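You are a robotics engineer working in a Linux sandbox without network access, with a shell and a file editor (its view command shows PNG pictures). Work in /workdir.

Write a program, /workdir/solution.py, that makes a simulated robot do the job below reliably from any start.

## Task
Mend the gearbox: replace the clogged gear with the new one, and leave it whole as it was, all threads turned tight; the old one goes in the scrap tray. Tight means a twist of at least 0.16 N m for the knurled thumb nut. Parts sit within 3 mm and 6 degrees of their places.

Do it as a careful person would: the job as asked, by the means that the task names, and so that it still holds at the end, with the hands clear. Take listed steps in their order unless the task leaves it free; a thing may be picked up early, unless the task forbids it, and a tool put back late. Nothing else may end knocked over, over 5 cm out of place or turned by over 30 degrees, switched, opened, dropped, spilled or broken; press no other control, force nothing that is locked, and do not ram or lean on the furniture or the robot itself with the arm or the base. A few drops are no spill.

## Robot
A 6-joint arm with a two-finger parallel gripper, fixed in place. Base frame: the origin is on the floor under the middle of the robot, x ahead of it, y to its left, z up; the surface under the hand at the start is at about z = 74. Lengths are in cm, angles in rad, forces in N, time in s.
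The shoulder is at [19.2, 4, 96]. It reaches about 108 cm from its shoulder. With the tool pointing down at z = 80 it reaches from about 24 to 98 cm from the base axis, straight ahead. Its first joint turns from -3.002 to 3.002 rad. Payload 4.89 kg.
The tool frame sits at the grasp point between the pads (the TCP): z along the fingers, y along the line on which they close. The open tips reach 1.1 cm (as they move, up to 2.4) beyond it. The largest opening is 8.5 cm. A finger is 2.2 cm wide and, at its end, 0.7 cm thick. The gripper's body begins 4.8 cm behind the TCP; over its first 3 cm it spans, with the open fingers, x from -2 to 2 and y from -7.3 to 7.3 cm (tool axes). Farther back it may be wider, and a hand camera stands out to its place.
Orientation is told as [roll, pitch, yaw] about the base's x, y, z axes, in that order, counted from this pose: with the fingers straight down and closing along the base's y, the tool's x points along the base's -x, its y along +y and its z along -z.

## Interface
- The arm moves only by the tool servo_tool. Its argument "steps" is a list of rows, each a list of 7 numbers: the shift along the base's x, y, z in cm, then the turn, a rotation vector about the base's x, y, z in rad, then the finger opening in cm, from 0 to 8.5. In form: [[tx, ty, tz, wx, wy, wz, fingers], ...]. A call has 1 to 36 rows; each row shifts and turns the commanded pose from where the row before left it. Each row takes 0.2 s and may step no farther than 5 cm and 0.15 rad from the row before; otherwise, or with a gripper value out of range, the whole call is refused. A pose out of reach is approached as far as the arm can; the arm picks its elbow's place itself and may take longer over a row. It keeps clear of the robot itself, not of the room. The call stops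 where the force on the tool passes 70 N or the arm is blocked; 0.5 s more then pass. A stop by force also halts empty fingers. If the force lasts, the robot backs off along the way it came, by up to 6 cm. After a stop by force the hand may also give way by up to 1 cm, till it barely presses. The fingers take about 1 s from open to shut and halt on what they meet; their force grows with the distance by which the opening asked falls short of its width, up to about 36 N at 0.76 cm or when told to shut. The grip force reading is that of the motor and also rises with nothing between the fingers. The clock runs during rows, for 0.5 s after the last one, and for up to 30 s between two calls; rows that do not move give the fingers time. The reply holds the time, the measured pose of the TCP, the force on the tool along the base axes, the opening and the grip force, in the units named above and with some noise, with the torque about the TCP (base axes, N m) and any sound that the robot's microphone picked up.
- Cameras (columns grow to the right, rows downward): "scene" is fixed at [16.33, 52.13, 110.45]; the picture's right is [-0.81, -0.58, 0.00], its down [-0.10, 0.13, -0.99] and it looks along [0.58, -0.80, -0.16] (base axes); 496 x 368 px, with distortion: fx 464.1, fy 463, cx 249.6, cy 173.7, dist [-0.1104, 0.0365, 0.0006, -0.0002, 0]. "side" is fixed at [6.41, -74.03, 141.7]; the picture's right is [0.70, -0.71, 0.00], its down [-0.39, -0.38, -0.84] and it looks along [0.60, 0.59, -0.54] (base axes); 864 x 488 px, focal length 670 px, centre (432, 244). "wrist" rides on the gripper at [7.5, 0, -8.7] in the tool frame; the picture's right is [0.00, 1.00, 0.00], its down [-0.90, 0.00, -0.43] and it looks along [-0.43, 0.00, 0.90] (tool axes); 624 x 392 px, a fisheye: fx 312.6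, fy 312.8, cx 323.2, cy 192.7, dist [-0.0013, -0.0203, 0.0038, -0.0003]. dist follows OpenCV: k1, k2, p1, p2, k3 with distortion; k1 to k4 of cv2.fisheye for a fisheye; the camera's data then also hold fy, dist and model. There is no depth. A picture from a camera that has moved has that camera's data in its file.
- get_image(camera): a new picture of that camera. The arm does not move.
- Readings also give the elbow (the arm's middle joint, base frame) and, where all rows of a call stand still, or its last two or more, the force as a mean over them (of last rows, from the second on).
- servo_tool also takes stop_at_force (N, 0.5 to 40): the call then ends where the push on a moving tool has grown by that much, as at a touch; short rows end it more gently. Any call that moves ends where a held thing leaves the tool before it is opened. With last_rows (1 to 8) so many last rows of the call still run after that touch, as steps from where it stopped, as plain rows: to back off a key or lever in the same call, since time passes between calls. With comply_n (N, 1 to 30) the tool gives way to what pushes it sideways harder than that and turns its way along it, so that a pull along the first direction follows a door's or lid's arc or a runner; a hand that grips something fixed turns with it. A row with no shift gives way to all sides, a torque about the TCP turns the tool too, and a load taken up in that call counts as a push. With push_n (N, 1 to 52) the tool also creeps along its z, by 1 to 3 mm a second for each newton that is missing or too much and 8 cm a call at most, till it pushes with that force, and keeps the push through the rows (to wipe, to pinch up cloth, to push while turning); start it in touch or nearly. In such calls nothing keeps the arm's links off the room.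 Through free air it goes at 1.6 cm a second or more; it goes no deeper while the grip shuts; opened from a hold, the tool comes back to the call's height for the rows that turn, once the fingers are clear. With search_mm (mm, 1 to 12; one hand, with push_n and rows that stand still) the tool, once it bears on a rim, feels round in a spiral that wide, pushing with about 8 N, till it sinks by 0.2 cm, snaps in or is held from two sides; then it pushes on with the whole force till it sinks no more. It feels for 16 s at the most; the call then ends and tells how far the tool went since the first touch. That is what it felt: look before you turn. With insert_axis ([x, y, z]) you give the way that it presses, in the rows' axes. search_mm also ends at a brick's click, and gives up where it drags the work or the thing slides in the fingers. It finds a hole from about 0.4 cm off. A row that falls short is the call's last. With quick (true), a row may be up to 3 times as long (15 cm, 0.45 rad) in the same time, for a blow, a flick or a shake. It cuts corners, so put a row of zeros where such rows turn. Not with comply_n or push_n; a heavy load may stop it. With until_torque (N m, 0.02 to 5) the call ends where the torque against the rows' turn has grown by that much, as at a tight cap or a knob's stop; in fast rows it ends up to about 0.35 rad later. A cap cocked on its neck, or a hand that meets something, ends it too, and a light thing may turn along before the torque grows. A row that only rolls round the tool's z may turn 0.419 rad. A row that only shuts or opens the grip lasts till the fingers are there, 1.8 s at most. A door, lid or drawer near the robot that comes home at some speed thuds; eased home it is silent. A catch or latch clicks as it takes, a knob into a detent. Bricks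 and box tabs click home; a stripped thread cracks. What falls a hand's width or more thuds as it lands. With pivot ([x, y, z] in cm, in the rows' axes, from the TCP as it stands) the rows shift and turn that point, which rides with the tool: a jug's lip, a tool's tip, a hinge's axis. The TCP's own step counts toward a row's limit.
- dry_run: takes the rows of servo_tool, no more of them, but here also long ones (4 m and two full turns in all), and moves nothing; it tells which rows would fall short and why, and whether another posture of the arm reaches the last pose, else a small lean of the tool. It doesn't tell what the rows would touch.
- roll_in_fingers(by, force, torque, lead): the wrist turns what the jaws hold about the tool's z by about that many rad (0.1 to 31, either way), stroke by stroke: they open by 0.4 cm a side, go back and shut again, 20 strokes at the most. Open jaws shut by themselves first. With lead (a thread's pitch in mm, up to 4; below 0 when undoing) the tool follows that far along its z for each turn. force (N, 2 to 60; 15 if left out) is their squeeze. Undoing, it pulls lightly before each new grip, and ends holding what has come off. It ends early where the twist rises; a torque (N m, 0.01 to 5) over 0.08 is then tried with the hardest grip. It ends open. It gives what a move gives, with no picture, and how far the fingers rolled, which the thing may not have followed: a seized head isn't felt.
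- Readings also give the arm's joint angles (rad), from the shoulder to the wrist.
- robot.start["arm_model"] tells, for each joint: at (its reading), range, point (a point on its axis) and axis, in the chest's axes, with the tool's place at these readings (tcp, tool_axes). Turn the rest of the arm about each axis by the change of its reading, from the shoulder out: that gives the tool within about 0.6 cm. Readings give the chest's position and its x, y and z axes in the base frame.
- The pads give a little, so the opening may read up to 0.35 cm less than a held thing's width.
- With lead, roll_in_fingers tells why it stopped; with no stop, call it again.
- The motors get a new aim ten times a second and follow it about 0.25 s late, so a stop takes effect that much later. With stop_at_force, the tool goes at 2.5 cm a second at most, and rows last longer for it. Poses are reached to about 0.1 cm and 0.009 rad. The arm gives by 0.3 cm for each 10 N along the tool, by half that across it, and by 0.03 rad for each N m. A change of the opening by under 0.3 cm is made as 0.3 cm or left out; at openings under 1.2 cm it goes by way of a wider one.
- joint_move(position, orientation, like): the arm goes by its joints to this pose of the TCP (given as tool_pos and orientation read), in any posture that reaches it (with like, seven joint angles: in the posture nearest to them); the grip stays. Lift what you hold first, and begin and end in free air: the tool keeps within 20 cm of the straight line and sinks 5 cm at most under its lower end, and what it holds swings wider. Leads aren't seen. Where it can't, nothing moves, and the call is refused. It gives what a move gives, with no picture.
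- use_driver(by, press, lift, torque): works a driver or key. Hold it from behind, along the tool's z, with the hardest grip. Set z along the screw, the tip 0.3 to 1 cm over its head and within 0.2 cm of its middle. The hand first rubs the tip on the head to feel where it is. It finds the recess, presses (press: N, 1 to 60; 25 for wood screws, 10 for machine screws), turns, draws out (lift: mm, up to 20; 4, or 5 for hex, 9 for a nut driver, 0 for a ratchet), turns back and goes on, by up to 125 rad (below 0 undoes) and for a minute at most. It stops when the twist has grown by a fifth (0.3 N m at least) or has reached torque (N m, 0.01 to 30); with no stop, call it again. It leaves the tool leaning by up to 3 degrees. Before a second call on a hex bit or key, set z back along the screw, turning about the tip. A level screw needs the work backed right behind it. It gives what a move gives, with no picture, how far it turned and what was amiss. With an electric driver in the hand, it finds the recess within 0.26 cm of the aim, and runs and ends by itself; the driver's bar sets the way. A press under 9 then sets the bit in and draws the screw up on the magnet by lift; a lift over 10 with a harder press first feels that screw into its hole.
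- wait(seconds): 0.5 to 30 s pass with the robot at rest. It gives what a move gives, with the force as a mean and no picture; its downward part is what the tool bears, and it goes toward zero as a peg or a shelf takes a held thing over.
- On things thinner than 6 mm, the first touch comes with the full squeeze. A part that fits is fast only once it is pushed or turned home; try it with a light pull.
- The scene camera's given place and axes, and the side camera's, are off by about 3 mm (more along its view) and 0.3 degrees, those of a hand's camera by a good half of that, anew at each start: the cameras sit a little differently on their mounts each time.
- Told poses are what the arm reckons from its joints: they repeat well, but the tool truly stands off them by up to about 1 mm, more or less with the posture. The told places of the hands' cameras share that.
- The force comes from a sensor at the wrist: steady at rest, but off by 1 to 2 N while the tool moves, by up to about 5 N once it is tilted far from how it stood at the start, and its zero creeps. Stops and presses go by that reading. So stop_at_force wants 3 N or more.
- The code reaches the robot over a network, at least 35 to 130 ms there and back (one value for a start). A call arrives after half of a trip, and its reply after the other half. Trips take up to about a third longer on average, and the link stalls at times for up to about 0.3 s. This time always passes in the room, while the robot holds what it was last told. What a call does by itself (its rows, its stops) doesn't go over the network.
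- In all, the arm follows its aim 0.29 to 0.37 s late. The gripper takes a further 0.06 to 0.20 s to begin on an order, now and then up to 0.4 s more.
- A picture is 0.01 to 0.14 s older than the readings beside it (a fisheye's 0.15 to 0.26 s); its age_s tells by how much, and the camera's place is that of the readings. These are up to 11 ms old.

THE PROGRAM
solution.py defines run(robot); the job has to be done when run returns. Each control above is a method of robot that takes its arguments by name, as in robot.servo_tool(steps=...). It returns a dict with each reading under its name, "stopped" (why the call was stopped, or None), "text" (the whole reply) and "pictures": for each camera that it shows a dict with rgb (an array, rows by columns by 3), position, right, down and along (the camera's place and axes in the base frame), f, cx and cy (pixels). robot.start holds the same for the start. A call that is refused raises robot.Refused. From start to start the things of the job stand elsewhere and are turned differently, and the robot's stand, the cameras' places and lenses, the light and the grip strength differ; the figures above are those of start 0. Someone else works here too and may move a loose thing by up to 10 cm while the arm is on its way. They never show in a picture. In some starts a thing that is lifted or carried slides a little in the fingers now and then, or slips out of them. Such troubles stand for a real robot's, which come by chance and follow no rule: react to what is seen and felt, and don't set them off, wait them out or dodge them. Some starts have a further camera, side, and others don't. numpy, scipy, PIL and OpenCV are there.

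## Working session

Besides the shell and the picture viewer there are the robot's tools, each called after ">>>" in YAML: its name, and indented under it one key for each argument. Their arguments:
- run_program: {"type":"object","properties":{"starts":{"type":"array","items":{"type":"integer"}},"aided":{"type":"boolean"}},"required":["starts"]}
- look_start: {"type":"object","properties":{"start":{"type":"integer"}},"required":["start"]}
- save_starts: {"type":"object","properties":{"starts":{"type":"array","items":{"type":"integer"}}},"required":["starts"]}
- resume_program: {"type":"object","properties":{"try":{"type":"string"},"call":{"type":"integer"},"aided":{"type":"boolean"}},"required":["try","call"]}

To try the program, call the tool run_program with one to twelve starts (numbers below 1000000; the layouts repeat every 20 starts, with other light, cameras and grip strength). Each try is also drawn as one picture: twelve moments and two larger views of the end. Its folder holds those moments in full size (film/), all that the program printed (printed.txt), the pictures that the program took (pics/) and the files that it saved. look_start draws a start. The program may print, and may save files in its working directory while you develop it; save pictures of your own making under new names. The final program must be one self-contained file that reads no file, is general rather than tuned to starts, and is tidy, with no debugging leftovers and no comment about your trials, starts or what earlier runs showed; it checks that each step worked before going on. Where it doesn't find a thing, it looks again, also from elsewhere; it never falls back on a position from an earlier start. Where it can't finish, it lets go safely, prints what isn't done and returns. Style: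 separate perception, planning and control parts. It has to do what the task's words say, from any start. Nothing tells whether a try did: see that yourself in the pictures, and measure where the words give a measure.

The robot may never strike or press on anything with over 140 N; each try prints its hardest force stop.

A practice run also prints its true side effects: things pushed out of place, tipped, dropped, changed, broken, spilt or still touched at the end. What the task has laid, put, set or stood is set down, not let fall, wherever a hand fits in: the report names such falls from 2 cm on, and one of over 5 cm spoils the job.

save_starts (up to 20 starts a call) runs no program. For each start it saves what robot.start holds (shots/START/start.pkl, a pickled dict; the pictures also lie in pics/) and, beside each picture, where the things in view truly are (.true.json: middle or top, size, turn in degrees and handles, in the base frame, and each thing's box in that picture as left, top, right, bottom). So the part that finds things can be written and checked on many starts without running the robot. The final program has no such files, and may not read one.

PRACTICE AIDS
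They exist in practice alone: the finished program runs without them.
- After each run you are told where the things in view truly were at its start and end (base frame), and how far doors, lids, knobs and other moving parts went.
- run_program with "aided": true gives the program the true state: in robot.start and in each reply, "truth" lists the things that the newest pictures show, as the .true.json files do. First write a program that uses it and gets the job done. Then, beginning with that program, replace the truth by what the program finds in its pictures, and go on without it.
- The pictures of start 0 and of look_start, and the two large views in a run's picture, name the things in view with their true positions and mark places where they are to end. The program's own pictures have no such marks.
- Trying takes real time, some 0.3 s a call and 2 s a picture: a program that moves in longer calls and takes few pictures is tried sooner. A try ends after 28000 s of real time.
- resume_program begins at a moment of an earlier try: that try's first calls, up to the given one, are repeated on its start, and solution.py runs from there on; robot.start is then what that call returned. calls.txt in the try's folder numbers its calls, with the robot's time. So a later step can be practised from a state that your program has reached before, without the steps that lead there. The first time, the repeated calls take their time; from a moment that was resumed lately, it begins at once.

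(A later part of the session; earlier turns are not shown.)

```bash
cd /workdir && wc -l src/*.py && cat build.sh && cat src/b_view.py
```

```text
  394 src/a_models.py
  480 src/b_view.py
  346 src/c_plan.py
  137 src/d_arm.py
  557 src/e_job.py
 1914 total
#!/bin/sh
cd /workdir; cat src/*.py > solution.py
[ "$1" = final ] || cat shim.py >> solution.py
[ -n "$2" ] && cat $2 >> solution.py
python3 -m pyflakes solution.py 2>/dev/null; python3 -c "import solution" && wc -l solution.py


# ======================================================================================
# Perception
# ======================================================================================

class Mount:
    """What is learnt about the hand camera: a shift and a turn off its told place, and by how
    many pixels bright areas spread into dark ones."""

    SPREAD = np.array([0.15, 0.15, 0.3, 0.004, 0.004, 0.004, 0.3])

    def __init__(self):
        self.error = np.zeros(7)


class View:
    """One picture of the hand camera, with its geometry and the hand that stands in it."""

    def __init__(self, picture, mount, hand, carried=()):
        self.mount, self.hand, self.carried = mount, hand, carried
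        self.told = np.eye(4)
        self.told[:3] = np.array([picture[k] for k in ("right", "down", "along", "position")]).T
        self.told[:3, :3] = Rotation.from_matrix(self.told[:3, :3]).as_matrix()
        self.rgb = cv2.GaussianBlur(np.asarray(picture["rgb"], np.float32), (0, 0), 0.6)
        self.focal = np.array([picture["f"], picture["fy"]])
        self.middle = np.array([picture["cx"], picture["cy"]]) - 0.5
        self.angles = np.linspace(0, 1.4, 1500)
        lens = np.polyval([*picture["dist"][::-1], 1], self.angles ** 2)
        self.radii = np.maximum.accumulate(self.angles * lens)

    @property
    def pose(self):
        return self.told @ pose_of(self.mount.error[:3], self.mount.error[3:6])

    @property
    def eye(self):
        return self.pose[:3, 3]

    def project(self, points):
        local = transform(inverse(self.pose), points)
        across = np.hypot(local[..., 0], local[..., 1]) + 1e-9
        radius = np.interp(np.arctan2(across, local[..., 2]), self.angles, self.radii, right=1e3)
        return self.middle + self.focal * local[..., :2] * (radius / across)[..., None]

    def rays(self, pixels):
        flat = (np.asarray(pixels, float) - self.middle) / self.focal
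        radius = np.hypot(flat[..., 0], flat[..., 1])[..., None] + 1e-9
        angle = np.interp(radius, self.radii, self.angles)
        return np.concatenate([flat * np.sin(angle) / radius, np.cos(angle)], -1) @ self.pose[:3, :3].T

    def on_level(self, pixels, height):
        """The points at this height that the pixels show."""
        rays = self.rays(pixels)
        return self.eye + rays * ((height - self.eye[2]) / np.minimum(rays[..., 2:], -1e-3))

    def shows(self, pixels, margin=6):
        """Whether the pixels lie well inside the picture and its lens circle."""
        inside = ((pixels >= margin) & (pixels < np.array(self.rgb.shape[1::-1]) - margin)).all(-1)
        return inside & (np.linalg.norm((pixels - self.middle) / self.focal, axis=-1) < 0.96)

    def cast(self, pixels, bodies):
        """The depth, the paint and the index of the body that each pixel should show."""
        rays, eye = self.rays(pixels), self.eye
        depth, paint = np.full(len(rays), np.inf), np.full(len(rays), TABLE)
        owner = np.full(len(rays), -1)
        for index, body in enumerate([*bodies, self.hand, *self.carried]):
            centre, size = middle_of(body) - eye, length(body.shape.size)
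            close = np.flatnonzero(centre @ centre - (rays @ centre) ** 2 < size ** 2 / 4)
            if len(close):
                hit, colour, _ = body.shape.cast(transform(inverse(body.pose), eye),
                                                 rays[close] @ body.pose[:3, :3])
                nearer = hit < depth[close]
                close = close[nearer]
                depth[close], paint[close], owner[close] = hit[nearer], colour[nearer], index
        return depth, paint, owner

    def pixels_round(self, points, margin=0, count=600):
        """An even grid of about so many pixels over the box in which the points appear."""
        corners = np.clip(self.project(points), 0, self.rgb.shape[1::-1])
        low, high = corners.min(0) - margin, corners.max(0) + margin
        step = max(1, int(np.sqrt(np.prod(high - low) / count)))
        grid = np.mgrid[int(low[0]):int(high[0]):step, int(low[1]):int(high[1]):step].reshape(2, -1).T
        return grid[self.shows(grid)]

    def explained(self, bodies):
        """The pixels whose colour is accounted for by the table, the hand or a body at or next to them."""
        height, width = self.rgb.shape[:2]
        grid = np.moveaxis(np.mgrid[1:height:3, 1:width:3], 0, -1)[..., ::-1]
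        depth, shown, _ = np.reshape(self.cast(grid.reshape(-1, 2), bodies), (3, *grid.shape[:2]))

        def near(region, cells):
            return cv2.resize(cv2.dilate(region.astype(np.uint8), disc(cells)), (width, height)) > 0

        found = np.zeros((height, width), bool)
        for paint in np.unique(shown):
            found |= near(shown == paint, 3) & self.masks.get(paint % END_FACE, True)
        # A thing as pale as the table or as red as the tray's floor still has an outline.
        tray_depth = np.where(shown == RED, -depth * self.rays(grid)[..., 2], 0)
        plain = (shown == TABLE) | (tray_depth > max(tray_depth.max() - TRAY_FLOOR - 0.05, 0))
        outlines = (np.linalg.norm(self.edges, axis=2) > 0.99) & ~near(~plain, 5)
        return found & (cv2.morphologyEx(outlines.astype(np.uint8), cv2.MORPH_CLOSE, disc(21)) == 0)

    @cached_property
    def edges(self):
        """The picture's edges as thin lines; see edge_field."""
        field = edge_field(self.rgb)
        thin = cv2.Canny(self.rgb.astype(np.uint8), 14, 20, L2gradient=True) > 0
        return field * (thin / np.hypot(np.linalg.norm(field, axis=2), 3))[..., None].astype(np.float32)

    @cached_property
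    def masks(self):
        """For each paint the pixels that could show it, judged against the table's colour."""
        brightness = self.rgb.mean(2)
        table = np.median(self.rgb[brightness > 0.6 * np.percentile(brightness, 90)], axis=0)
        relative = (self.rgb + 4) / (table + 4)
        hue, saturation, value = np.moveaxis(cv2.cvtColor(relative, cv2.COLOR_RGB2HSV), 2, 0)
        hue = wrap(hue, 360)
        warmth = np.log(relative[..., 0] / relative[..., 2])
        bare = (saturation < 0.25) & (warmth < 0.09) & (relative[..., 1] < 1.09 * relative[..., 2])
        surround = cv2.medianBlur(np.where(bare & (value > 0.7), 150 * value, 150).clip(0, 255).astype(np.uint8), 61)
        bare &= 150 * value < 1.12 * surround  # polished metal may mirror the lamps
        strong = (saturation > 0.45) & (value > 0.15)
        grey = ~(bare & (value > 0.4)) & (saturation < 0.4)
        return {TABLE: bare & (value > 0.4),
                GREEN: (saturation > 0.2) & (value > 0.16) & (hue > 100) & (hue < 175),
                ORANGE: strong & (hue > 12) & (hue < 31),
                BRASS: (saturation > 0.3) & (value > 0.15) & (hue > 26) & (hue < 62),
                RED: strong & (np.abs(hue) < 13),
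                CLOGGED: (saturation > 0.3) & (hue > -13) & (hue < 65) & ((hue < 13) | (value < 0.36)),
                BLACK: (value < 0.22) | (grey & (value < 0.65)),
                WHITE: grey & (value > 0.3),
                SILVER: saturation < 0.4}


def disc(diameter):
    steps = np.arange(diameter) - diameter // 2
    return (np.hypot(steps, steps[:, None]) < diameter / 2).astype(np.uint8)


def edge_field(image):
    """For each pixel a vector as long as the slope, at twice its angle: so either side may be bright."""
    across, down = (cv2.Sobel(image, -1, *order, scale=1 / 8) for order in ((1, 0), (0, 1)))
    xx, yy, xy = (across ** 2).sum(2), (down ** 2).sum(2), (across * down).sum(2)
    return np.dstack([xx - yy, 2 * xy]) / np.sqrt(xx + yy + 1e-6)[..., None]


def sample(image, pixels):
    """The image's values at pixel positions, which have any shape that ends in 2."""
    flat = pixels.reshape(-1, 2).astype(np.float32)
    padded = np.pad(flat, ((0, 1000 - len(flat) % 1000), (0, 0))).reshape(-1, 1000, 2)
    values = cv2.remap(image, padded, None, cv2.INTER_LINEAR, borderMode=cv2.BORDER_REPLICATE)
    return values.reshape(-1, image.shape[2])[:len(flat)].reshape(*pixels.shape[:-1], image.shape[2])


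Contour = namedtuple("Contour", "points pixels normals")


def visible_contour(view, body, others):
    """The points of a body's edges at which two different paints should meet in the view."""
    edges = body.shape.outlines(transform(inverse(body.pose), view.eye))
    world = transform(body.pose, edges[:, :3])
    pixels = view.project(world)
    along = view.project(world + 0.01 * edges[:, 3:] @ body.pose[:3, :3].T) - pixels
    normals = along[:, ::-1] * (1, -1) / (np.linalg.norm(along, axis=1, keepdims=True) + 1e-12)
    keep = np.flatnonzero(view.shows(pixels))
    probes = pixels[keep] + np.array([0, -0.7, 0.7, -2.5, 2.5])[:, None, None] * normals[keep]
    depth, paint, _ = view.cast(probes.reshape(-1, 2), [body, *others])
    depth, paint = depth.reshape(5, -1), paint.reshape(5, -1)
    unhidden = depth[0] > np.linalg.norm(world[keep] - view.eye, axis=1) - 0.03
    clean = (paint[1] != paint[2]) & (paint[1] == paint[3]) & (paint[2] == paint[4])
    keep = keep[unhidden & clean & (paint != HAND).all(0)]
    return Contour(edges[keep, :3], pixels[keep], normals[keep])


def nearest_edges(view, contour, reach):
    """For each contour point the picture's edge across it: its offset, weight and bright side."""
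    steps = np.arange(-reach - 1, reach + 1.01, 0.5)
    line = contour.pixels[:, None] + steps[:, None] * contour.normals[:, None]
    sideways = contour.normals[:, None, ::-1] * (1, -1)
    profile = sum(sample(view.rgb, line + side * sideways) for side in (-1, 0, 1)) / 3
    change = profile[:, 2:] - profile[:, :-2]
    slope = np.linalg.norm(change, axis=2) / np.sqrt(3)
    before, here, after = slope[:, :-2], slope[:, 1:-1], slope[:, 2:]
    appeal = np.sqrt(here) * ((here >= before) & (here > after)) * np.exp(-(steps[2:-2] / reach) ** 2)
    best = np.arange(len(appeal)), appeal.argmax(1)
    bend = np.minimum(before[best] - 2 * here[best] + after[best], -1e-6)
    offset = steps[2:-2][best[1]] + 0.25 * np.clip((before[best] - after[best]) / bend, -2, 2)
    weight = np.clip((here[best] - 2.5) / 8, 0, 1) * (appeal[best] > 0)
    return offset, weight, np.sign(change[:, 1:-1][best].sum(1))


# How far a thing may be shifted along and turned about x, y and z from where it is expected.
ON_TABLE = (1.0, 1.0, 0.002, 0.002, 0.002, 0.3)
ON_STUDS = (0.05, 0.05, 0.3, 0.01, 0.01, 0.01)
IN_FINGERS = (0.3, 0.03, 0.3, 0.003, 0.05, 0.01)
ANYHOW = (0.5, 0.5, 0.5, 0.15, 0.15, 0.15)


def fit_pose(views, body, others, spread=ON_TABLE, axes=np.eye(3), reaches=(6, 4, 2, 2), learn=False):
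    """Lays a body's contour on the edges in the views and returns its pose.

    spread tells how far the body may be shifted along and turned about the axes. With learn,
    the camera's mount is fitted too."""
    mount, pivot = views[0].mount, middle_of(body)
    prior = np.concatenate([spread, Mount.SPREAD]) if learn else np.array(spread)
    state = np.concatenate([np.zeros(6), mount.error]) if learn else np.zeros(6)

    def apply(values):
        if learn:
            mount.error = values[6:]
        return shifted(turned(body.pose, axes @ values[3:6], pivot), axes @ values[:3])

    def misfit(values):
        pose = apply(values)
        return np.concatenate(
            [((view.project(transform(pose, contour.points)) - contour.pixels) * contour.normals).sum(1)
             - offset - bright * mount.error[6]
             for view, contour, (offset, _, bright) in zip(views, contours, edges)])

    for reach in reaches:
        contours = [visible_contour(view, Body(body.shape, apply(state)), others) for view in views]
        edges = [nearest_edges(view, contour, reach) for view, contour in zip(views, contours)]
        # Neighbouring points share their errors, so a whole view counts as few measurements.
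        trust = np.concatenate([weight * 150 / (len(weight) + 30) for _, weight, _ in edges])
        residual = misfit(state)
        slopes = np.array([misfit(state + nudge) - residual for nudge in 1e-4 * np.eye(len(state))]) / 1e-4
        step = np.zeros(len(state))
        for scale in reach * np.array([1, 0.7, 0.5, 0.35, 0.3, 0.3]):
            weighted = slopes * trust / (1 + ((residual + step @ slopes) / scale) ** 2)
            step = -np.linalg.solve(weighted @ slopes.T + np.diag(prior ** -2.0),
                                    weighted @ residual + state / prior ** 2)
        state = state + step
    return apply(state)


def edge_support(views, body, others):
    """The share of the body's contour that the pictures confirm."""
    offset, weight, _ = np.hstack([nearest_edges(view, visible_contour(view, body, others), 2.5)
                                   for view in views])
    return float(np.sum((np.abs(offset) < 1.3) & (weight > 0.15)) / (len(offset) + 4))


def colour_support(views, body, others):
    """The share of the body's coloured area that has its colour in the pictures."""
    agreeing = []
    for view in views:
        pixels = view.pixels_round(transform(body.pose, body.shape.hull))
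        _, paint, owner = view.cast(pixels, [body, *others])
        agreeing += [view.masks[colour][y, x]
                     for (x, y), colour in zip(pixels[owner == 0], paint[owner == 0] % END_FACE)
                     if colour in view.masks]
    return float(np.sum(agreeing) / (len(agreeing) + 4))


Sighting = namedtuple("Sighting", "pose edges colour")


def sighting(views, body, others, **options):
    """The body's pose as fitted to the views, with the evidence for it."""
    body = Body(body.shape, fit_pose(views, body, others, **options))
    return Sighting(body.pose, edge_support(views, body, others), colour_support(views, body, others))


def convincing(seen):
    return seen is not None and seen.edges > 0.55 and seen.colour > 0.3


def merit(seen):
    return seen.edges + 0.3 * seen.colour


def polished(views, shape, seen, others, spread=ON_TABLE):
    """Fits a sighting anew from a few pixels off to each side for as long as that improves it."""
    step = 6 * length(seen.pose[:3, 3] - views[0].eye) / views[0].focal[0]
    while 0.3 < seen.edges < 0.85:
        rival = max((sighting(views, Body(shape, shifted(seen.pose, (x, y, 0))), others, spread=spread)
                     for x, y in ((step, 0), (-step, 0), (0, step), (0, -step))), key=merit)
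        if merit(rival) < merit(seen) + 0.03:
            break
        seen = rival
    return seen


def patches(mask, thinnest, gap):
    """The pixels of each patch in a mask; thin streaks are left out, and gaps are bridged."""
    mask = cv2.morphologyEx(mask.astype(np.uint8), cv2.MORPH_OPEN, disc(max(3, int(thinnest) | 1)))
    labels = ndimage.label(ndimage.maximum_filter(mask, int(gap) | 1))[0] * mask
    found = [np.argwhere(labels[window] == label)[:, ::-1] + (window[1].start, window[0].start)
             for label, window in enumerate(ndimage.find_objects(labels), 1)]
    return [pixels for pixels in found if len(pixels) > 12]


def bulk(region, radius):
    """A region without whatever is too narrow for a disc of this radius."""
    return ndimage.distance_transform_edt(ndimage.distance_transform_edt(region) <= radius) <= radius


def resting_points(view, pixel, height, others, level):
    """Where along a pixel's ray a thing of this middle height may rest: on a body, and on the table."""
    line = np.linspace(view.eye, view.on_level(pixel, level + height), 150)
    gaps = clearance(line, others)
    return [*line[gaps < height][:1], *line[-1:][[gaps.min() > -0.2]]]


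def suspects(view, shape, paint, others, level):
    """The points at which the view shows an unexplained patch of the paint that suits the shape."""
    mask = view.masks[paint] & ~view.explained(others)
    mask[mask] = view.shows(np.argwhere(mask)[:, ::-1])
    size = length(shape.size)
    span = size * view.focal[0] / (view.eye[2] - level)
    jutting = mask & ~bulk(~bulk(view.masks[TABLE] & ~mask, 0.25 * span), 0.5 * span)
    found = []
    for pixels in patches(mask, 0, 0.25 * span) + patches(mask, 0.12 * span, 0) + patches(jutting, 0.2 * span, 0):
        for point in resting_points(view, pixels.mean(0), shape.centre[2], others, level):
            extent = length(np.ptp(view.on_level(pixels, point[2]), axis=0))
            if 0.3 * size < extent < 2 * size and all(length(point - other) > 0.4 * size for other in found):
                found.append(point)
    return found


class Matcher:
    """Slides pictures of a shape over the edges and the paint that the views show round a point."""

    SPAN, REACH = 17, 14  # in cells, to each side: the shape's picture, and how far it slides

    def __init__(self, views, shape, paint, others, level, point):
        self.shape, self.paint, self.level, self.point = shape, paint, level, point
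        self.cell = length(shape.size) / 30
        steps = self.cell * np.arange(-self.REACH, self.REACH + 1)
        self.shifts = np.array(list(product(steps, steps, steps if len(views) > 1 else [0])))
        self.windows = [self.window(view, others) for view in views]

    def window(self, view, others):
        """A view's evidence on a grid of cells, the rays for the shape's picture and each shift's cell."""
        centre, reach = view.project(self.point), self.REACH
        stride = self.cell * view.focal[0] / length(self.point - view.eye)
        steps = stride * np.arange(-self.SPAN - reach, self.SPAN + reach + 1)
        pixels = centre + np.dstack(np.meshgrid(steps, steps))
        colour = np.where(view.masks[self.paint], 0.25 * ~view.explained(others), -0.15)
        evidence = cv2.GaussianBlur(np.dstack([2 * stride * view.edges, colour]).astype(np.float32), (0, 0), 0.8 * stride)
        evidence = sample(evidence, pixels) * view.shows(pixels)[..., None]
        inner = pixels[reach:-reach, reach:-reach].reshape(-1, 2)
        cells = np.round((view.project(self.point + self.shifts) - centre) / stride).astype(int)
        return view.eye, view.rays(inner), view.cast(inner, others)[0], evidence, np.clip(cells + reach, 0, 2 * reach)

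    def match(self, attitude):
        """The best score of the shape in this attitude, and its pose then."""
        pose = shifted(attitude, self.point - transform(attitude, self.shape.centre))
        sunk = self.level - bottom_of(Body(self.shape, pose)) - self.shifts[:, 2]
        side, scores = 2 * self.SPAN + 1, -50 * np.maximum(sunk / self.cell - 1, 0)
        for eye, rays, hidden_from, evidence, cells in self.windows:
            depth, paint, solid = self.shape.cast(transform(inverse(pose), eye), rays @ pose[:3, :3])
            sharp = self.shape.sharp[solid] & (paint != BORE)
            layers = np.c_[paint % END_FACE == self.paint, paint == BORE, sharp, sharp & (paint >= END_FACE)]
            layers = (layers & (depth < hidden_from)[:, None]).reshape(side, side, -1).astype(np.float32)
            outline = edge_field(layers[..., 1:].copy())
            fits = cv2.matchTemplate(evidence, np.dstack([outline, layers[..., 0]]), cv2.TM_CCORR)
            scores = scores + fits[cells[:, 1], cells[:, 0]] - 0.15 * np.linalg.norm(outline, axis=2).sum()
        return scores.max(), shifted(pose, self.shifts[scores.argmax()])

    def swung(self, match):
        """The best match that small turns lead to from this one."""
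        for angle in (0.2, 0.2, 0.1):
            for turn in angle * np.vstack([np.eye(3), -np.eye(3)]):
                match = max(match, self.match(turned(match[1], turn)), key=score_of)
        return match


def score_of(match):
    return match[0]


def best_of(matches, count):
    return sorted(matches, key=score_of)[-count:]


def seen_on_table(view, shape, paint, attitudes, level, others, point):
    """The best sighting of a shape that stands upright on the table near the point, or None."""
    matcher = Matcher([view], shape, paint, others, level, np.array([*point[:2], level + shape.centre[2]]))
    seen = [sighting([view], Body(shape, pose), others) for _, pose in best_of(map(matcher.match, attitudes), 5)]
    seen = [polished([view], shape, candidate, others) for candidate in sorted(seen, key=merit)[-2:]]
    return max(filter(convincing, seen), key=merit, default=None)


def settled(kind, pose, level):
    """The pose in which the part rests on the level, if it is close to this one; or else None."""
    shape, axis = kind.shape, pose[:3, 2]
    lean = min(np.abs(kind.leans), key=lambda lean: abs(lean - tilt_of(pose)))
    rest = turned(pose, (lean - tilt_of(pose)) * unit(np.cross(UP, axis) + 1e-9))
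    rest = resting(Body(shape, rest), (*transform(pose, shape.centre)[:2], level))
    close = abs(lean - tilt_of(pose)) < 0.25 and abs(bottom_of(Body(shape, pose)) - level) < 0.5
    return rest if close else None


def overlap(body, others):
    """The share of a body that lies inside the others."""
    return (clearance(transform(body.pose, body.shape.filling), others) < -0.05).mean()


def supported(body, others, level):
    """Whether a body neither floats nor sinks into the table or into the others."""
    height, gaps = bottom_of(body) - level, clearance(transform(body.pose, body.shape.skeleton[::3]), others)
    return height > -0.35 and min(height, gaps.min()) < 0.6 and overlap(body, others) < 0.1


def seen_anyhow(views, kind, level, others, point):
    """The best sighting of a part that lies near the point in any way and on anything, or None."""
    shape = kind.shape
    for _ in range(2):
        matcher = Matcher(views, shape, kind.paint, others, level, point)
        matches = [matcher.match(attitude)
                   for attitude in attitudes(kind.leans, kind.symmetry) + any_attitudes(kind.symmetry)]
        top_score, pose = max(matches, key=score_of)
        point = transform(pose, shape.centre)
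        if length(point - matcher.point) < 1.2:
            break

    def worth(seen):
        return (seen.edges + 0.5 * matcher.match(seen.pose)[0] / max(top_score, 1)
                - 3 * overlap(Body(shape, seen.pose), others))

    seen = []
    for quarters in range(3 if HALF in kind.leans else 2):  # a small gear is the same upside down
        alike = [match for match in matches if round(tilt_of(match[1]) / QUARTER) == quarters]
        seen += [sighting(views, Body(shape, matcher.swung(match)[1]), others, spread=ANYHOW)
                 for match in best_of(alike, 4)]
    seen = [polished(views, shape, candidate, others, ANYHOW) for candidate in sorted(seen, key=worth)[-3:]]
    rests = [settled(kind, candidate.pose, level) for candidate in seen]
    rests = [sighting(views, Body(shape, pose), others) for pose in rests if pose is not None]
    ranked = [(worth(candidate) + bonus, candidate) for group, bonus in ((seen, 0), (rests, 0.1))
              for candidate in filter(convincing, group) if supported(Body(shape, candidate.pose), others, level)]
    return max(ranked, key=score_of, default=(0, None))[1]


class TableMap:
    """Where bare table was last seen, and where it was ever seen."""

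    CELL, STEEPEST, TALLEST = 0.5, 1.8, 28

    def __init__(self):
        self.cells = np.moveaxis(np.mgrid[10:110:self.CELL, -85:70:self.CELL], 0, -1)
        self.bare = np.zeros(self.cells.shape[:2], bool)
        self.ever_bare = self.bare.copy()
        self.skyline = np.full(self.bare.shape, self.TALLEST)

    def update(self, view, level, bodies):
        points = np.dstack([self.cells, np.full(self.bare.shape, level)])
        pixels = view.project(points)
        seen = view.shows(pixels) & (np.linalg.norm(points - view.eye, axis=2) < 2 * (view.eye[2] - level))
        hidden = np.zeros_like(seen)
        hidden[seen] = np.isfinite(view.cast(pixels[seen], bodies)[0])
        seen &= ~ndimage.binary_dilation(hidden, iterations=3)
        seen[seen] = sample(view.rgb, pixels[seen])[:, 1] < 250
        columns, rows = np.round(pixels[seen]).astype(int).T
        self.bare[seen] = view.masks[TABLE][rows, columns]
        self.ever_bare |= self.bare
        self.skyline = self.bound_heights()

    def bound_heights(self):
        """How high things may stand: nothing on the open table, and ever more the farther from it."""
        labels, _ = ndimage.label(ndimage.binary_opening(self.ever_bare, np.ones((3, 3))))
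        table = labels == np.bincount(labels.ravel(), minlength=2)[1:].argmax() + 1
        holes, _ = ndimage.label(~table)
        table |= (np.bincount(holes.ravel()) * self.CELL ** 2 < 400)[holes]
        return np.minimum(ndimage.distance_transform_edt(~table) * self.CELL * self.STEEPEST, self.TALLEST)

    def room(self):
        """The distance of each cell from the nearest one that isn't known to be bare."""
        specks_removed = ndimage.binary_opening(~self.bare, np.ones((2, 2)))
        return ndimage.distance_transform_edt(np.pad(~specks_removed, 1))[1:-1, 1:-1] * self.CELL

    def under(self, points):
        """The indices of the cells under the points."""
        index = np.round((np.asarray(points)[..., :2] - self.cells[0, 0]) / self.CELL).astype(int)
        return tuple(np.clip(index, 0, np.array(self.bare.shape) - 1).T)

    def covered_share(self, points):
        """The share of the points that lie over something other than bare table."""
        return 1 - self.bare[self.under(points)].mean()
```

```bash
cd /workdir && cat src/a_models.py
```

```text
"""Mends the extruder gearbox: strips it, swaps the clogged gear and builds it up again.

Lengths are in cm, angles in rad, forces in N. A pose is a 4 x 4 matrix in the base frame.
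"""
from collections import namedtuple
from functools import cached_property, lru_cache
from itertools import product

import cv2
import numpy as np
from scipy import ndimage
from scipy.spatial import ConvexHull
from scipy.spatial.transform import Rotation


# ======================================================================================
# Geometry and the shapes of the things
# ======================================================================================

def pose_of(position=(0, 0, 0), turn=(0, 0, 0)):
    """The pose with this position and this rotation vector."""
    pose = np.eye(4)
    pose[:3, :3] = Rotation.from_rotvec(np.array(turn, float)).as_matrix()
    pose[:3, 3] = position
    return pose


def level_pose(x, y, z, yaw=0.0):
    return pose_of((x, y, z), (0, 0, yaw))


def shifted(pose, shift):
    return pose_of(shift) @ pose


def raised(pose, height):
    return shifted(pose, (0, 0, height))


def turned(pose, turn, pivot=None):
    """The pose turned by a rotation vector about a pivot, or else about its own origin."""
    pivot = pose[:3, 3] if pivot is None else pivot
    return pose_of(pivot, turn) @ shifted(pose, -pivot)


def inverse(pose):
    return np.linalg.inv(pose)


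def transform(pose, points):
    return np.asarray(points, float) @ pose[:3, :3].T + pose[:3, 3]


def turn_between(start, end):
    return Rotation.from_matrix(end[:3, :3] @ start[:3, :3].T).as_rotvec()


def yaw_of(pose):
    return np.arctan2(pose[1, 0], pose[0, 0])


def tilt_of(pose):
    return np.arccos(np.clip(pose[2, 2], -1, 1))


def lean_of(pose):
    """The least turn that brings a z that points straight down to this pose's z."""
    return (np.pi - tilt_of(pose)) * unit(np.cross(pose[:3, 2], (0, 0, 1)) + 1e-12)


def wrap(angle, period=2 * np.pi):
    return (angle + period / 2) % period - period / 2


def length(vector):
    return float(np.linalg.norm(vector))


def unit(vector):
    return np.asarray(vector) / length(vector)


UP = np.array([0.0, 0.0, 1.0])
FINGERS_DOWN = pose_of(turn=(0, np.pi, 0))
QUARTER, HALF = np.pi / 2, np.pi
NOMINAL_TABLE, OPEN = 74.0, 8.5
SLACK = 1.1  # by how much the fingers stand wider than a part on their way to it
TRAVEL_HEIGHT = 17.5  # of the TCP over the table: whatever the hand carries clears the gearbox

TABLE, HAND, BORE, GREEN, ORANGE, BLACK, BRASS, RED, CLOGGED, WHITE, SILVER, STEEL = range(12)
END_FACE = 100  # added to the paint where the flat end of a cylinder is lit unlike its side

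Solid = namedtuple("Solid", "round x y half_x half_y bottom top paint sharp")


def box(x, y, half_x, half_y, bottom, top, paint, sharp=True):
    return Solid(False, x, y, half_x, half_y, bottom, top, paint, sharp)


def cylinder(x, y, radius, bottom, top, paint, sharp=True):
    return Solid(True, x, y, radius, radius, bottom, top, paint, sharp)


def circle_points(x, y, z, radius, spacing):
    angle = np.linspace(0, 2 * np.pi, max(20, int(2 * np.pi * radius / spacing)), endpoint=False)
    cos, sin, zero = np.cos(angle), np.sin(angle), np.zeros_like(angle)
    return np.c_[x + radius * cos, y + radius * sin, z + zero, -sin, cos, zero]


def line_points(start, end, spacing):
    start, span = np.array(start, float), np.subtract(end, start)
    count = max(1, int(length(span) / spacing))
    share = (np.arange(count)[:, None] + 1) / (count + 1)
    return np.c_[start + share * span, np.tile(span / length(span), (count, 1))]


def circle_crossing(origin, rays, x, y, radius):
    """Where each ray enters and leaves each endless upright cylinder."""
    dx, dy = origin[0] - x, origin[1] - y
    square = rays[:, :1] ** 2 + rays[:, 1:2] ** 2
    middle = -(rays[:, :1] * dx + rays[:, 1:2] * dy) / square
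    gap = middle ** 2 - (dx ** 2 + dy ** 2 - radius ** 2) / square
    half = np.where(gap > 0, np.sqrt(np.abs(gap)), -1e6)
    return middle - half, middle + half


class Shape:
    """A union of boxes and upright cylinders, with upright bores (x, y, radius) through it."""

    EDGE_SPACING = 0.16

    def __init__(self, solids, bores=()):
        self.solids, self.bores = solids, np.array(bores, float).reshape(-1, 3)
        self.low = np.array([(s.x - s.half_x, s.y - s.half_y, s.bottom) for s in solids])
        self.high = np.array([(s.x + s.half_x, s.y + s.half_y, s.top) for s in solids])
        self.round = np.array([s.round for s in solids])
        self.paints = np.array([s.paint for s in solids])
        self.sharp = np.array([s.sharp for s in solids])
        self.centre = (self.low.min(0) + self.high.max(0)) / 2
        self.size = self.high.max(0) - self.low.min(0)
        self.faceted = self.round & np.isin(self.paints, (BRASS, WHITE, SILVER))

    def distances(self, points):
        """The signed distance of each point from each solid."""
        offset = np.abs(points[:, None] - (self.low + self.high) / 2)
        half = (self.high - self.low) / 2
        beyond = offset - half
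        radial = np.hypot(offset[..., 0], offset[..., 1]) - half[:, 0]
        beyond[:, self.round, :2] = np.stack([radial, np.full_like(radial, -1e3)], -1)[:, self.round]
        return np.linalg.norm(np.maximum(beyond, 0), axis=2) + np.minimum(beyond.max(2), 0)

    def edges_of(self, s):
        """Points and tangents along the edges of one solid."""
        step = self.EDGE_SPACING
        if s.round:
            return np.vstack([circle_points(s.x, s.y, z, s.half_x, step) for z in (s.bottom, s.top)])
        corners = [(s.x + i * s.half_x, s.y + j * s.half_y)
                   for i, j in ((-1, -1), (1, -1), (1, 1), (-1, 1))]
        lines = [(*corner, z, 0, 0, 1) for corner in corners for z in (s.bottom, s.top)]
        for first, second in zip(corners, corners[1:] + corners[:1]):
            lines += [line_points((*first, z), (*second, z), step) for z in (s.bottom, s.top)]
            lines.append(line_points((*first, s.bottom), (*first, s.top), step))
        return np.vstack(lines)

    def exposed(self, edges, index):
        """Those edge points of a solid that no other solid covers."""
        others = np.delete(self.distances(edges[:, :3]), index, axis=1)
        return edges[(others > -0.01).all(1)]

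    @cached_property
    def skeleton(self):
        """Points along the edges of all solids."""
        return np.vstack([self.edges_of(s) for s in self.solids])[:, :3]

    @cached_property
    def filling(self):
        """Points that are spread evenly through the inside."""
        points = self.centre + self.size * np.random.default_rng(0).uniform(-0.5, 0.5, (3000, 3))
        return points[self.distances(points).min(1) < 0]

    @cached_property
    def hull(self):
        """The outermost points, which are enough to tell how low the shape reaches in any pose."""
        return self.skeleton[ConvexHull(self.skeleton).vertices]

    @cached_property
    def edges(self):
        """Points and tangents along all sharp edges."""
        found = [self.exposed(self.edges_of(s), i) for i, s in enumerate(self.solids) if s.sharp]
        for x, y, radius in self.bores:
            pierced = [s for s in self.solids if abs(x - s.x) < s.half_x and abs(y - s.y) < s.half_y]
            for z in (min(s.bottom for s in pierced), max(s.top for s in pierced)):
                found.append(circle_points(x, y, z, radius, self.EDGE_SPACING / 3))
        return np.vstack(found)

    def outlines(self, eye):
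        """The sharp edges together with the flanks of the cylinders as seen from the eye."""
        found = [self.edges]
        for s in self.solids:
            distance = np.hypot(eye[0] - s.x, eye[1] - s.y)
            if s.round and s.sharp and distance > 1.2 * s.half_x:
                for side in (-1, 1):
                    angle = np.arctan2(eye[1] - s.y, eye[0] - s.x) + side * np.arccos(s.half_x / distance)
                    foot = (s.x + s.half_x * np.cos(angle), s.y + s.half_x * np.sin(angle))
                    found.append(line_points((*foot, s.bottom), (*foot, s.top), self.EDGE_SPACING))
        return np.vstack(found)

    def cast(self, origin, rays):
        """The depth, the paint and the solid that each ray meets first; a miss is infinitely deep."""
        rays = np.where(np.abs(rays) < 1e-9, 1e-9, rays)
        first, second = (self.low - origin) / rays[:, None], (self.high - origin) / rays[:, None]
        near, far = np.minimum(first, second), np.maximum(first, second)
        if self.round.any():
            middle = (self.low + self.high)[self.round] / 2
            radius = (self.high - self.low)[self.round, 0] / 2
            near[:, self.round, 0], far[:, self.round, 0] = circle_crossing(
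                origin, rays, middle[:, 0], middle[:, 1], radius)
        paint = self.paints + END_FACE * (self.faceted & (near.argmax(2) == 2))
        near, far = near.max(2), far.min(2)
        for bore in self.bores:
            enter, leave = circle_crossing(origin, rays, *bore)
            inside = (near > enter) & (near < leave)
            near = np.where(inside, leave, near)
            paint = np.where(inside & (paint != BLACK), BORE, paint)
        depth = np.where((near < far) & (near > 0), near, np.inf)
        nearest = np.arange(len(rays)), depth.argmin(1)
        return depth[nearest], paint[nearest], nearest[1]


Body = namedtuple("Body", "shape pose")


def joined(bodies):
    """One shape from bodies that are only shifted against each other; bores are left out."""
    solids = []
    for shape, pose in bodies:
        x, y, z = pose[:3, 3]
        solids += [s._replace(x=s.x + x, y=s.y + y, bottom=s.bottom + z, top=s.top + z)
                   for s in shape.solids]
    return Shape(solids)


def middle_of(body):
    return transform(body.pose, body.shape.centre)


def bottom_of(body):
    return transform(body.pose, body.shape.hull)[:, 2].min()


def clearance(points, bodies):
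    """The distance of each point from the nearest of the bodies; below zero inside of one."""
    return np.min([np.full(len(points), np.inf)]
                  + [body.shape.distances(transform(inverse(body.pose), points)).min(1) for body in bodies], axis=0)


def resting(body, spot):
    """The body's pose, shifted so that its middle is over the spot and it rests on that level."""
    middle = middle_of(body)
    return shifted(body.pose, (spot[0] - middle[0], spot[1] - middle[1], spot[2] - bottom_of(body)))


# Heights on the gearbox count from the table; x runs through both studs, y towards the pinion.
STUDS = (-4.2, 4.2)
PLATE_TOP, PINION_TOP, SHAFT_TOP, STUD_TOP, GEARBOX_TOP = 5.8, 8.3, 9.2, 10.85, 12.5

FRAME = Shape(
    [box(0, 1.0, 6.12, 5.93, 0, 1.05, STEEL),
     box(0, 1.05, 4.2, 3.6, 1.05, 5.05, STEEL, sharp=False),
     box(0, 1.1, 5.32, 4.42, 5.05, PLATE_TOP, GREEN),
     cylinder(0, 3.15, 0.9, 7.2, PINION_TOP, BRASS, sharp=False),
     cylinder(0, 3.15, 0.25, PLATE_TOP, 7.2, STEEL, sharp=False),
     cylinder(0, 0, 0.25, PLATE_TOP, SHAFT_TOP, STEEL, sharp=False)]
    + [cylinder(x, 0, 0.245, PLATE_TOP, 10.65, STEEL) for x in STUDS])

NEW_GEAR = Shape([cylinder(0, 0, 0.885, 0, 1.4, BRASS)], [(0, 0, 0.27)])

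OLD_GEAR = Shape([cylinder(0, 0, 0.885, 0, 1.4, CLOGGED)], [(0, 0, 0.27)])

GUIDE = Shape(
    [box(x, 0, 1.745, 1.38, 0, 1.73, ORANGE) for x in (-2.915, 2.915)]
    + [cylinder(x, 0, 0.785, 0, 1.73, ORANGE) for x in STUDS]
    + [cylinder(0, 0, 1.39, 1.47, 1.73, ORANGE), box(0, -1.71, 1.14, 1.16, 1.47, 1.73, ORANGE),
       box(-4.95, -0.95, 0.3, 0.2, 0.5, 0.9, WHITE, sharp=False)],
    [(x, 0, 0.29) for x in STUDS] + [(0, 0, 0.33)])

WHEEL = Shape(
    [cylinder(0, 0, 2.5, 0, 0.75, WHITE, sharp=False), cylinder(0, 0, 0.9, 0.75, 1.75, WHITE)],
    [(0, 0, 0.275)])

COVER = Shape(
    [box(0, 0, 3.57, 2.67, 1.86, 2.12, GREEN), box(0, 0, 1.2, 2.7, 1.2, 2.1, GREEN, sharp=False)]
    + [box(x, 0, 0.46, 1.36, 0, 2.12, GREEN) for x in STUDS]
    + [cylinder(x, 0, 0.785, 0, 2.12, GREEN) for x in STUDS],
    [(x, 0, 0.29) for x in STUDS])

FAN = Shape(
    [box(0, 0, 1.99, 1.99, 0.25, 1.35, BLACK), box(0, 0, 3.7, 1.09, 0, 0.25, BLACK)]
    + [cylinder(x, 0, 1.09, 0, 0.25, BLACK) for x in STUDS],
    [(x, 0, 0.27) for x in STUDS])

NUT = Shape([cylinder(0, 0, 1.18, 1.38, 2.47, SILVER), cylinder(0, 0, 0.6, 0, 1.38, SILVER)],
            [(0, 0, 0.255)])

TRAY_FLOOR = 0.4
TRAY = Shape(
    [box(0, 0, 4.45, 5.5, 0, TRAY_FLOOR, RED)]
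    + [box(x, 0, 0.175, 5.5, 0, 2.95, RED) for x in (-4.275, 4.275)]
    + [box(0, y, 4.45, 0.2, 0, 2.95, RED) for y in (-5.3, 5.3)]
    + [box(x, 0, 0.22, 5.43, 2.55, 2.92, RED) for x in (-4.62, 4.62)]
    + [box(0, y, 4.36, 0.46, 2.05, 2.75, RED) for y in (-5.9, 5.9)]
    + [box(x, 0, 0.01, 3.9, 0.4, 2.1, STEEL, sharp=False) for x in (-4.46, 4.46)])


# How a part is held: the middle between the pads in the part's frame, the width there, and the
# axis of the part along which the fingers close (None for any way across a round part).
Hold = namedtuple("Hold", "point width axis")

# holds: the first is the usual one, with the TCP `height` over the part's foot. symmetry: how
# often the part repeats in one turn. seat_yaw: the hand's yaw against the gearbox at the seat.
# entry: the top of what the part slides onto. leans: the turns about x in which it can rest.
# landings: the tilts at which it may be let go on its way to standing upright.
Kind = namedtuple("Kind", "shape paint holds height symmetry seat_yaw entry leans landings")

ROUND, TIPPING_FLAT = 64, (0, 0.5, 0.8, 1.05)
NEW_GEAR_KIND = Kind(NEW_GEAR, BRASS, [Hold((0, 0, 0.7), 1.78, None), Hold((0, 0, 0.7), 1.4, 2)],
                     2.65, ROUND, 1.05, SHAFT_TOP, (0, QUARTER), (0, 0.4))
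OLD_GEAR_KIND = NEW_GEAR_KIND._replace(shape=OLD_GEAR, paint=CLOGGED)
GUIDE_KIND = Kind(GUIDE, ORANGE, [Hold((x, y, 0.87), width, axis)
                                  for y, width, axis in ((0, 2.8, 1), (0, 1.73, 2), (-0.7, 1.73, 2))
                                  for x in (2.4, -2.4)],
                  3.0, 1, 0, STUD_TOP, (0, HALF, -QUARTER, QUARTER), TIPPING_FLAT)
WHEEL_KIND = Kind(WHEEL, WHITE, [Hold((0, 0, 1.3), 1.8, None), Hold((0, 0, 0.38), 5.05, None)],
                  3.2, 32, 0, SHAFT_TOP, (0, HALF, 2.6), (*TIPPING_FLAT, 1.23))
COVER_KIND = Kind(COVER, GREEN, [Hold((0, 0, 1.65), 5.4, 1)]
                  + [Hold((x, 0, 1.06), width, axis) for width, axis in ((2.72, 1), (2.12, 2)) for x in STUDS],
                  3.4, 2, 0, STUD_TOP, (0, HALF, QUARTER), TIPPING_FLAT)
FAN_KIND = Kind(FAN, BLACK, [Hold((0, 0, 0.75), 4.0, 1), Hold((0, 0, 0.68), 1.35, 2)]
                + [Hold((x, 0, 0.12), 2.18, 1) for x in (-3.7, 3.7)],
                2.5, 2, 0, STUD_TOP, (0, HALF, QUARTER), TIPPING_FLAT)
NUT_KIND = Kind(NUT, SILVER, [Hold((0, 0, 1.92), 2.35, None), Hold((0, 0, 0.55), 1.2, None),
                              Hold((0, 0, 1.23), 2.47, 2)],
                3.75, ROUND, 0, STUD_TOP, (0, HALF, QUARTER, 1.17), (0, QUARTER))
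TRAY_KIND = Kind(TRAY, RED, [], None, 2, None, None, (0,), ())

# From the bottom up: each part's name, kind and seat on the gearbox.
STACK = [("clogged gear", OLD_GEAR_KIND, (0, 0, PLATE_TOP)),
         ("filament guide", GUIDE_KIND, (0, 0, PLATE_TOP)),
         ("large gear", WHEEL_KIND, (0, 0, 7.55)),
         ("gear cover", COVER_KIND, (0, 0, 7.55)),
         ("fan bracket", FAN_KIND, (0, 0, 9.7)),
         ("first thumb nut", NUT_KIND, (STUDS[1], 0, 10.0)),
         ("second thumb nut", NUT_KIND, (STUDS[0], 0, 10.0))]


def attitudes(leans, symmetry):
    """Rotations, some 15 degrees apart, that cover the ways in which a thing can rest."""
    found = []
    for lean in leans:
        span = 2 * np.pi / (symmetry if np.isclose(lean % HALF, 0) else 1)
        found += [level_pose(0, 0, 0, yaw) @ pose_of(turn=(lean, 0, 0)) for yaw in np.arange(0, span, 0.262)]
    return found


def any_attitudes(symmetry):
    """Rotations that are spread over all that there are."""
    turns = Rotation.random(max(900 // symmetry, 160), random_state=0).as_rotvec()
    return [pose_of(turn=turn) for turn in turns]


def tip_reach(opening):
    """How far the fingertips reach beyond the TCP at this opening."""
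    return float(np.interp(opening, [0, 2.4, 4, 5.5, 7, 8.5], [2.41, 2.39, 2.24, 1.99, 1.6, 1.07]))


@lru_cache(maxsize=None)
def hand_shape(opening):
    """The fingers, their links and the gripper's body in the tool frame."""
    tip, half = tip_reach(opening), opening / 2
    solids = [box(0, 0, 2.2, 7.3, -7.8, -4.6, HAND)]
    for side in (-1, 1):
        inner = min(half, 0.6 * half + 0.8) - 0.1
        solids += [box(0, side * (half + 0.36), 1.16, 0.42, tip - 3.9, tip + 0.05, HAND),
                   box(0, side * (half + 1.1), 1.1, 0.45, tip - 3.9, tip - 0.75, HAND)]
        for outer, back, front in ((3.8 + 0.82 * half, tip - 5.2, tip - 3.5), (5 + 0.54 * half, -5, tip - 5.2)):
            solids.append(box(0, side * (inner + outer) / 2, 2.0, (outer - inner) / 2, back, front, HAND))
    return Shape(solids)


WRIST = Shape([cylinder(0, 0, 4.6, -depth - 3, -depth, HAND) for depth in np.arange(7.8, 30, 3)]
              + [box(7.5, 0, 2.0, 2.4, -12.5, -7.6, HAND), box(-5, 0, 1.2, 2.2, -14, -9, HAND)])
JOINT = Shape([cylinder(0, 0, 6, -6, 6, HAND)])
SHOULDER, ARM_OFFSET = np.array([6.0, 0.0, 96.0]), 13.4  # the arm works in a plane beside this point
WRIST_DEPTH, WRIST_LINK = 24.2, 10.0  # from the TCP to the last joint, and from there to the one before
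```

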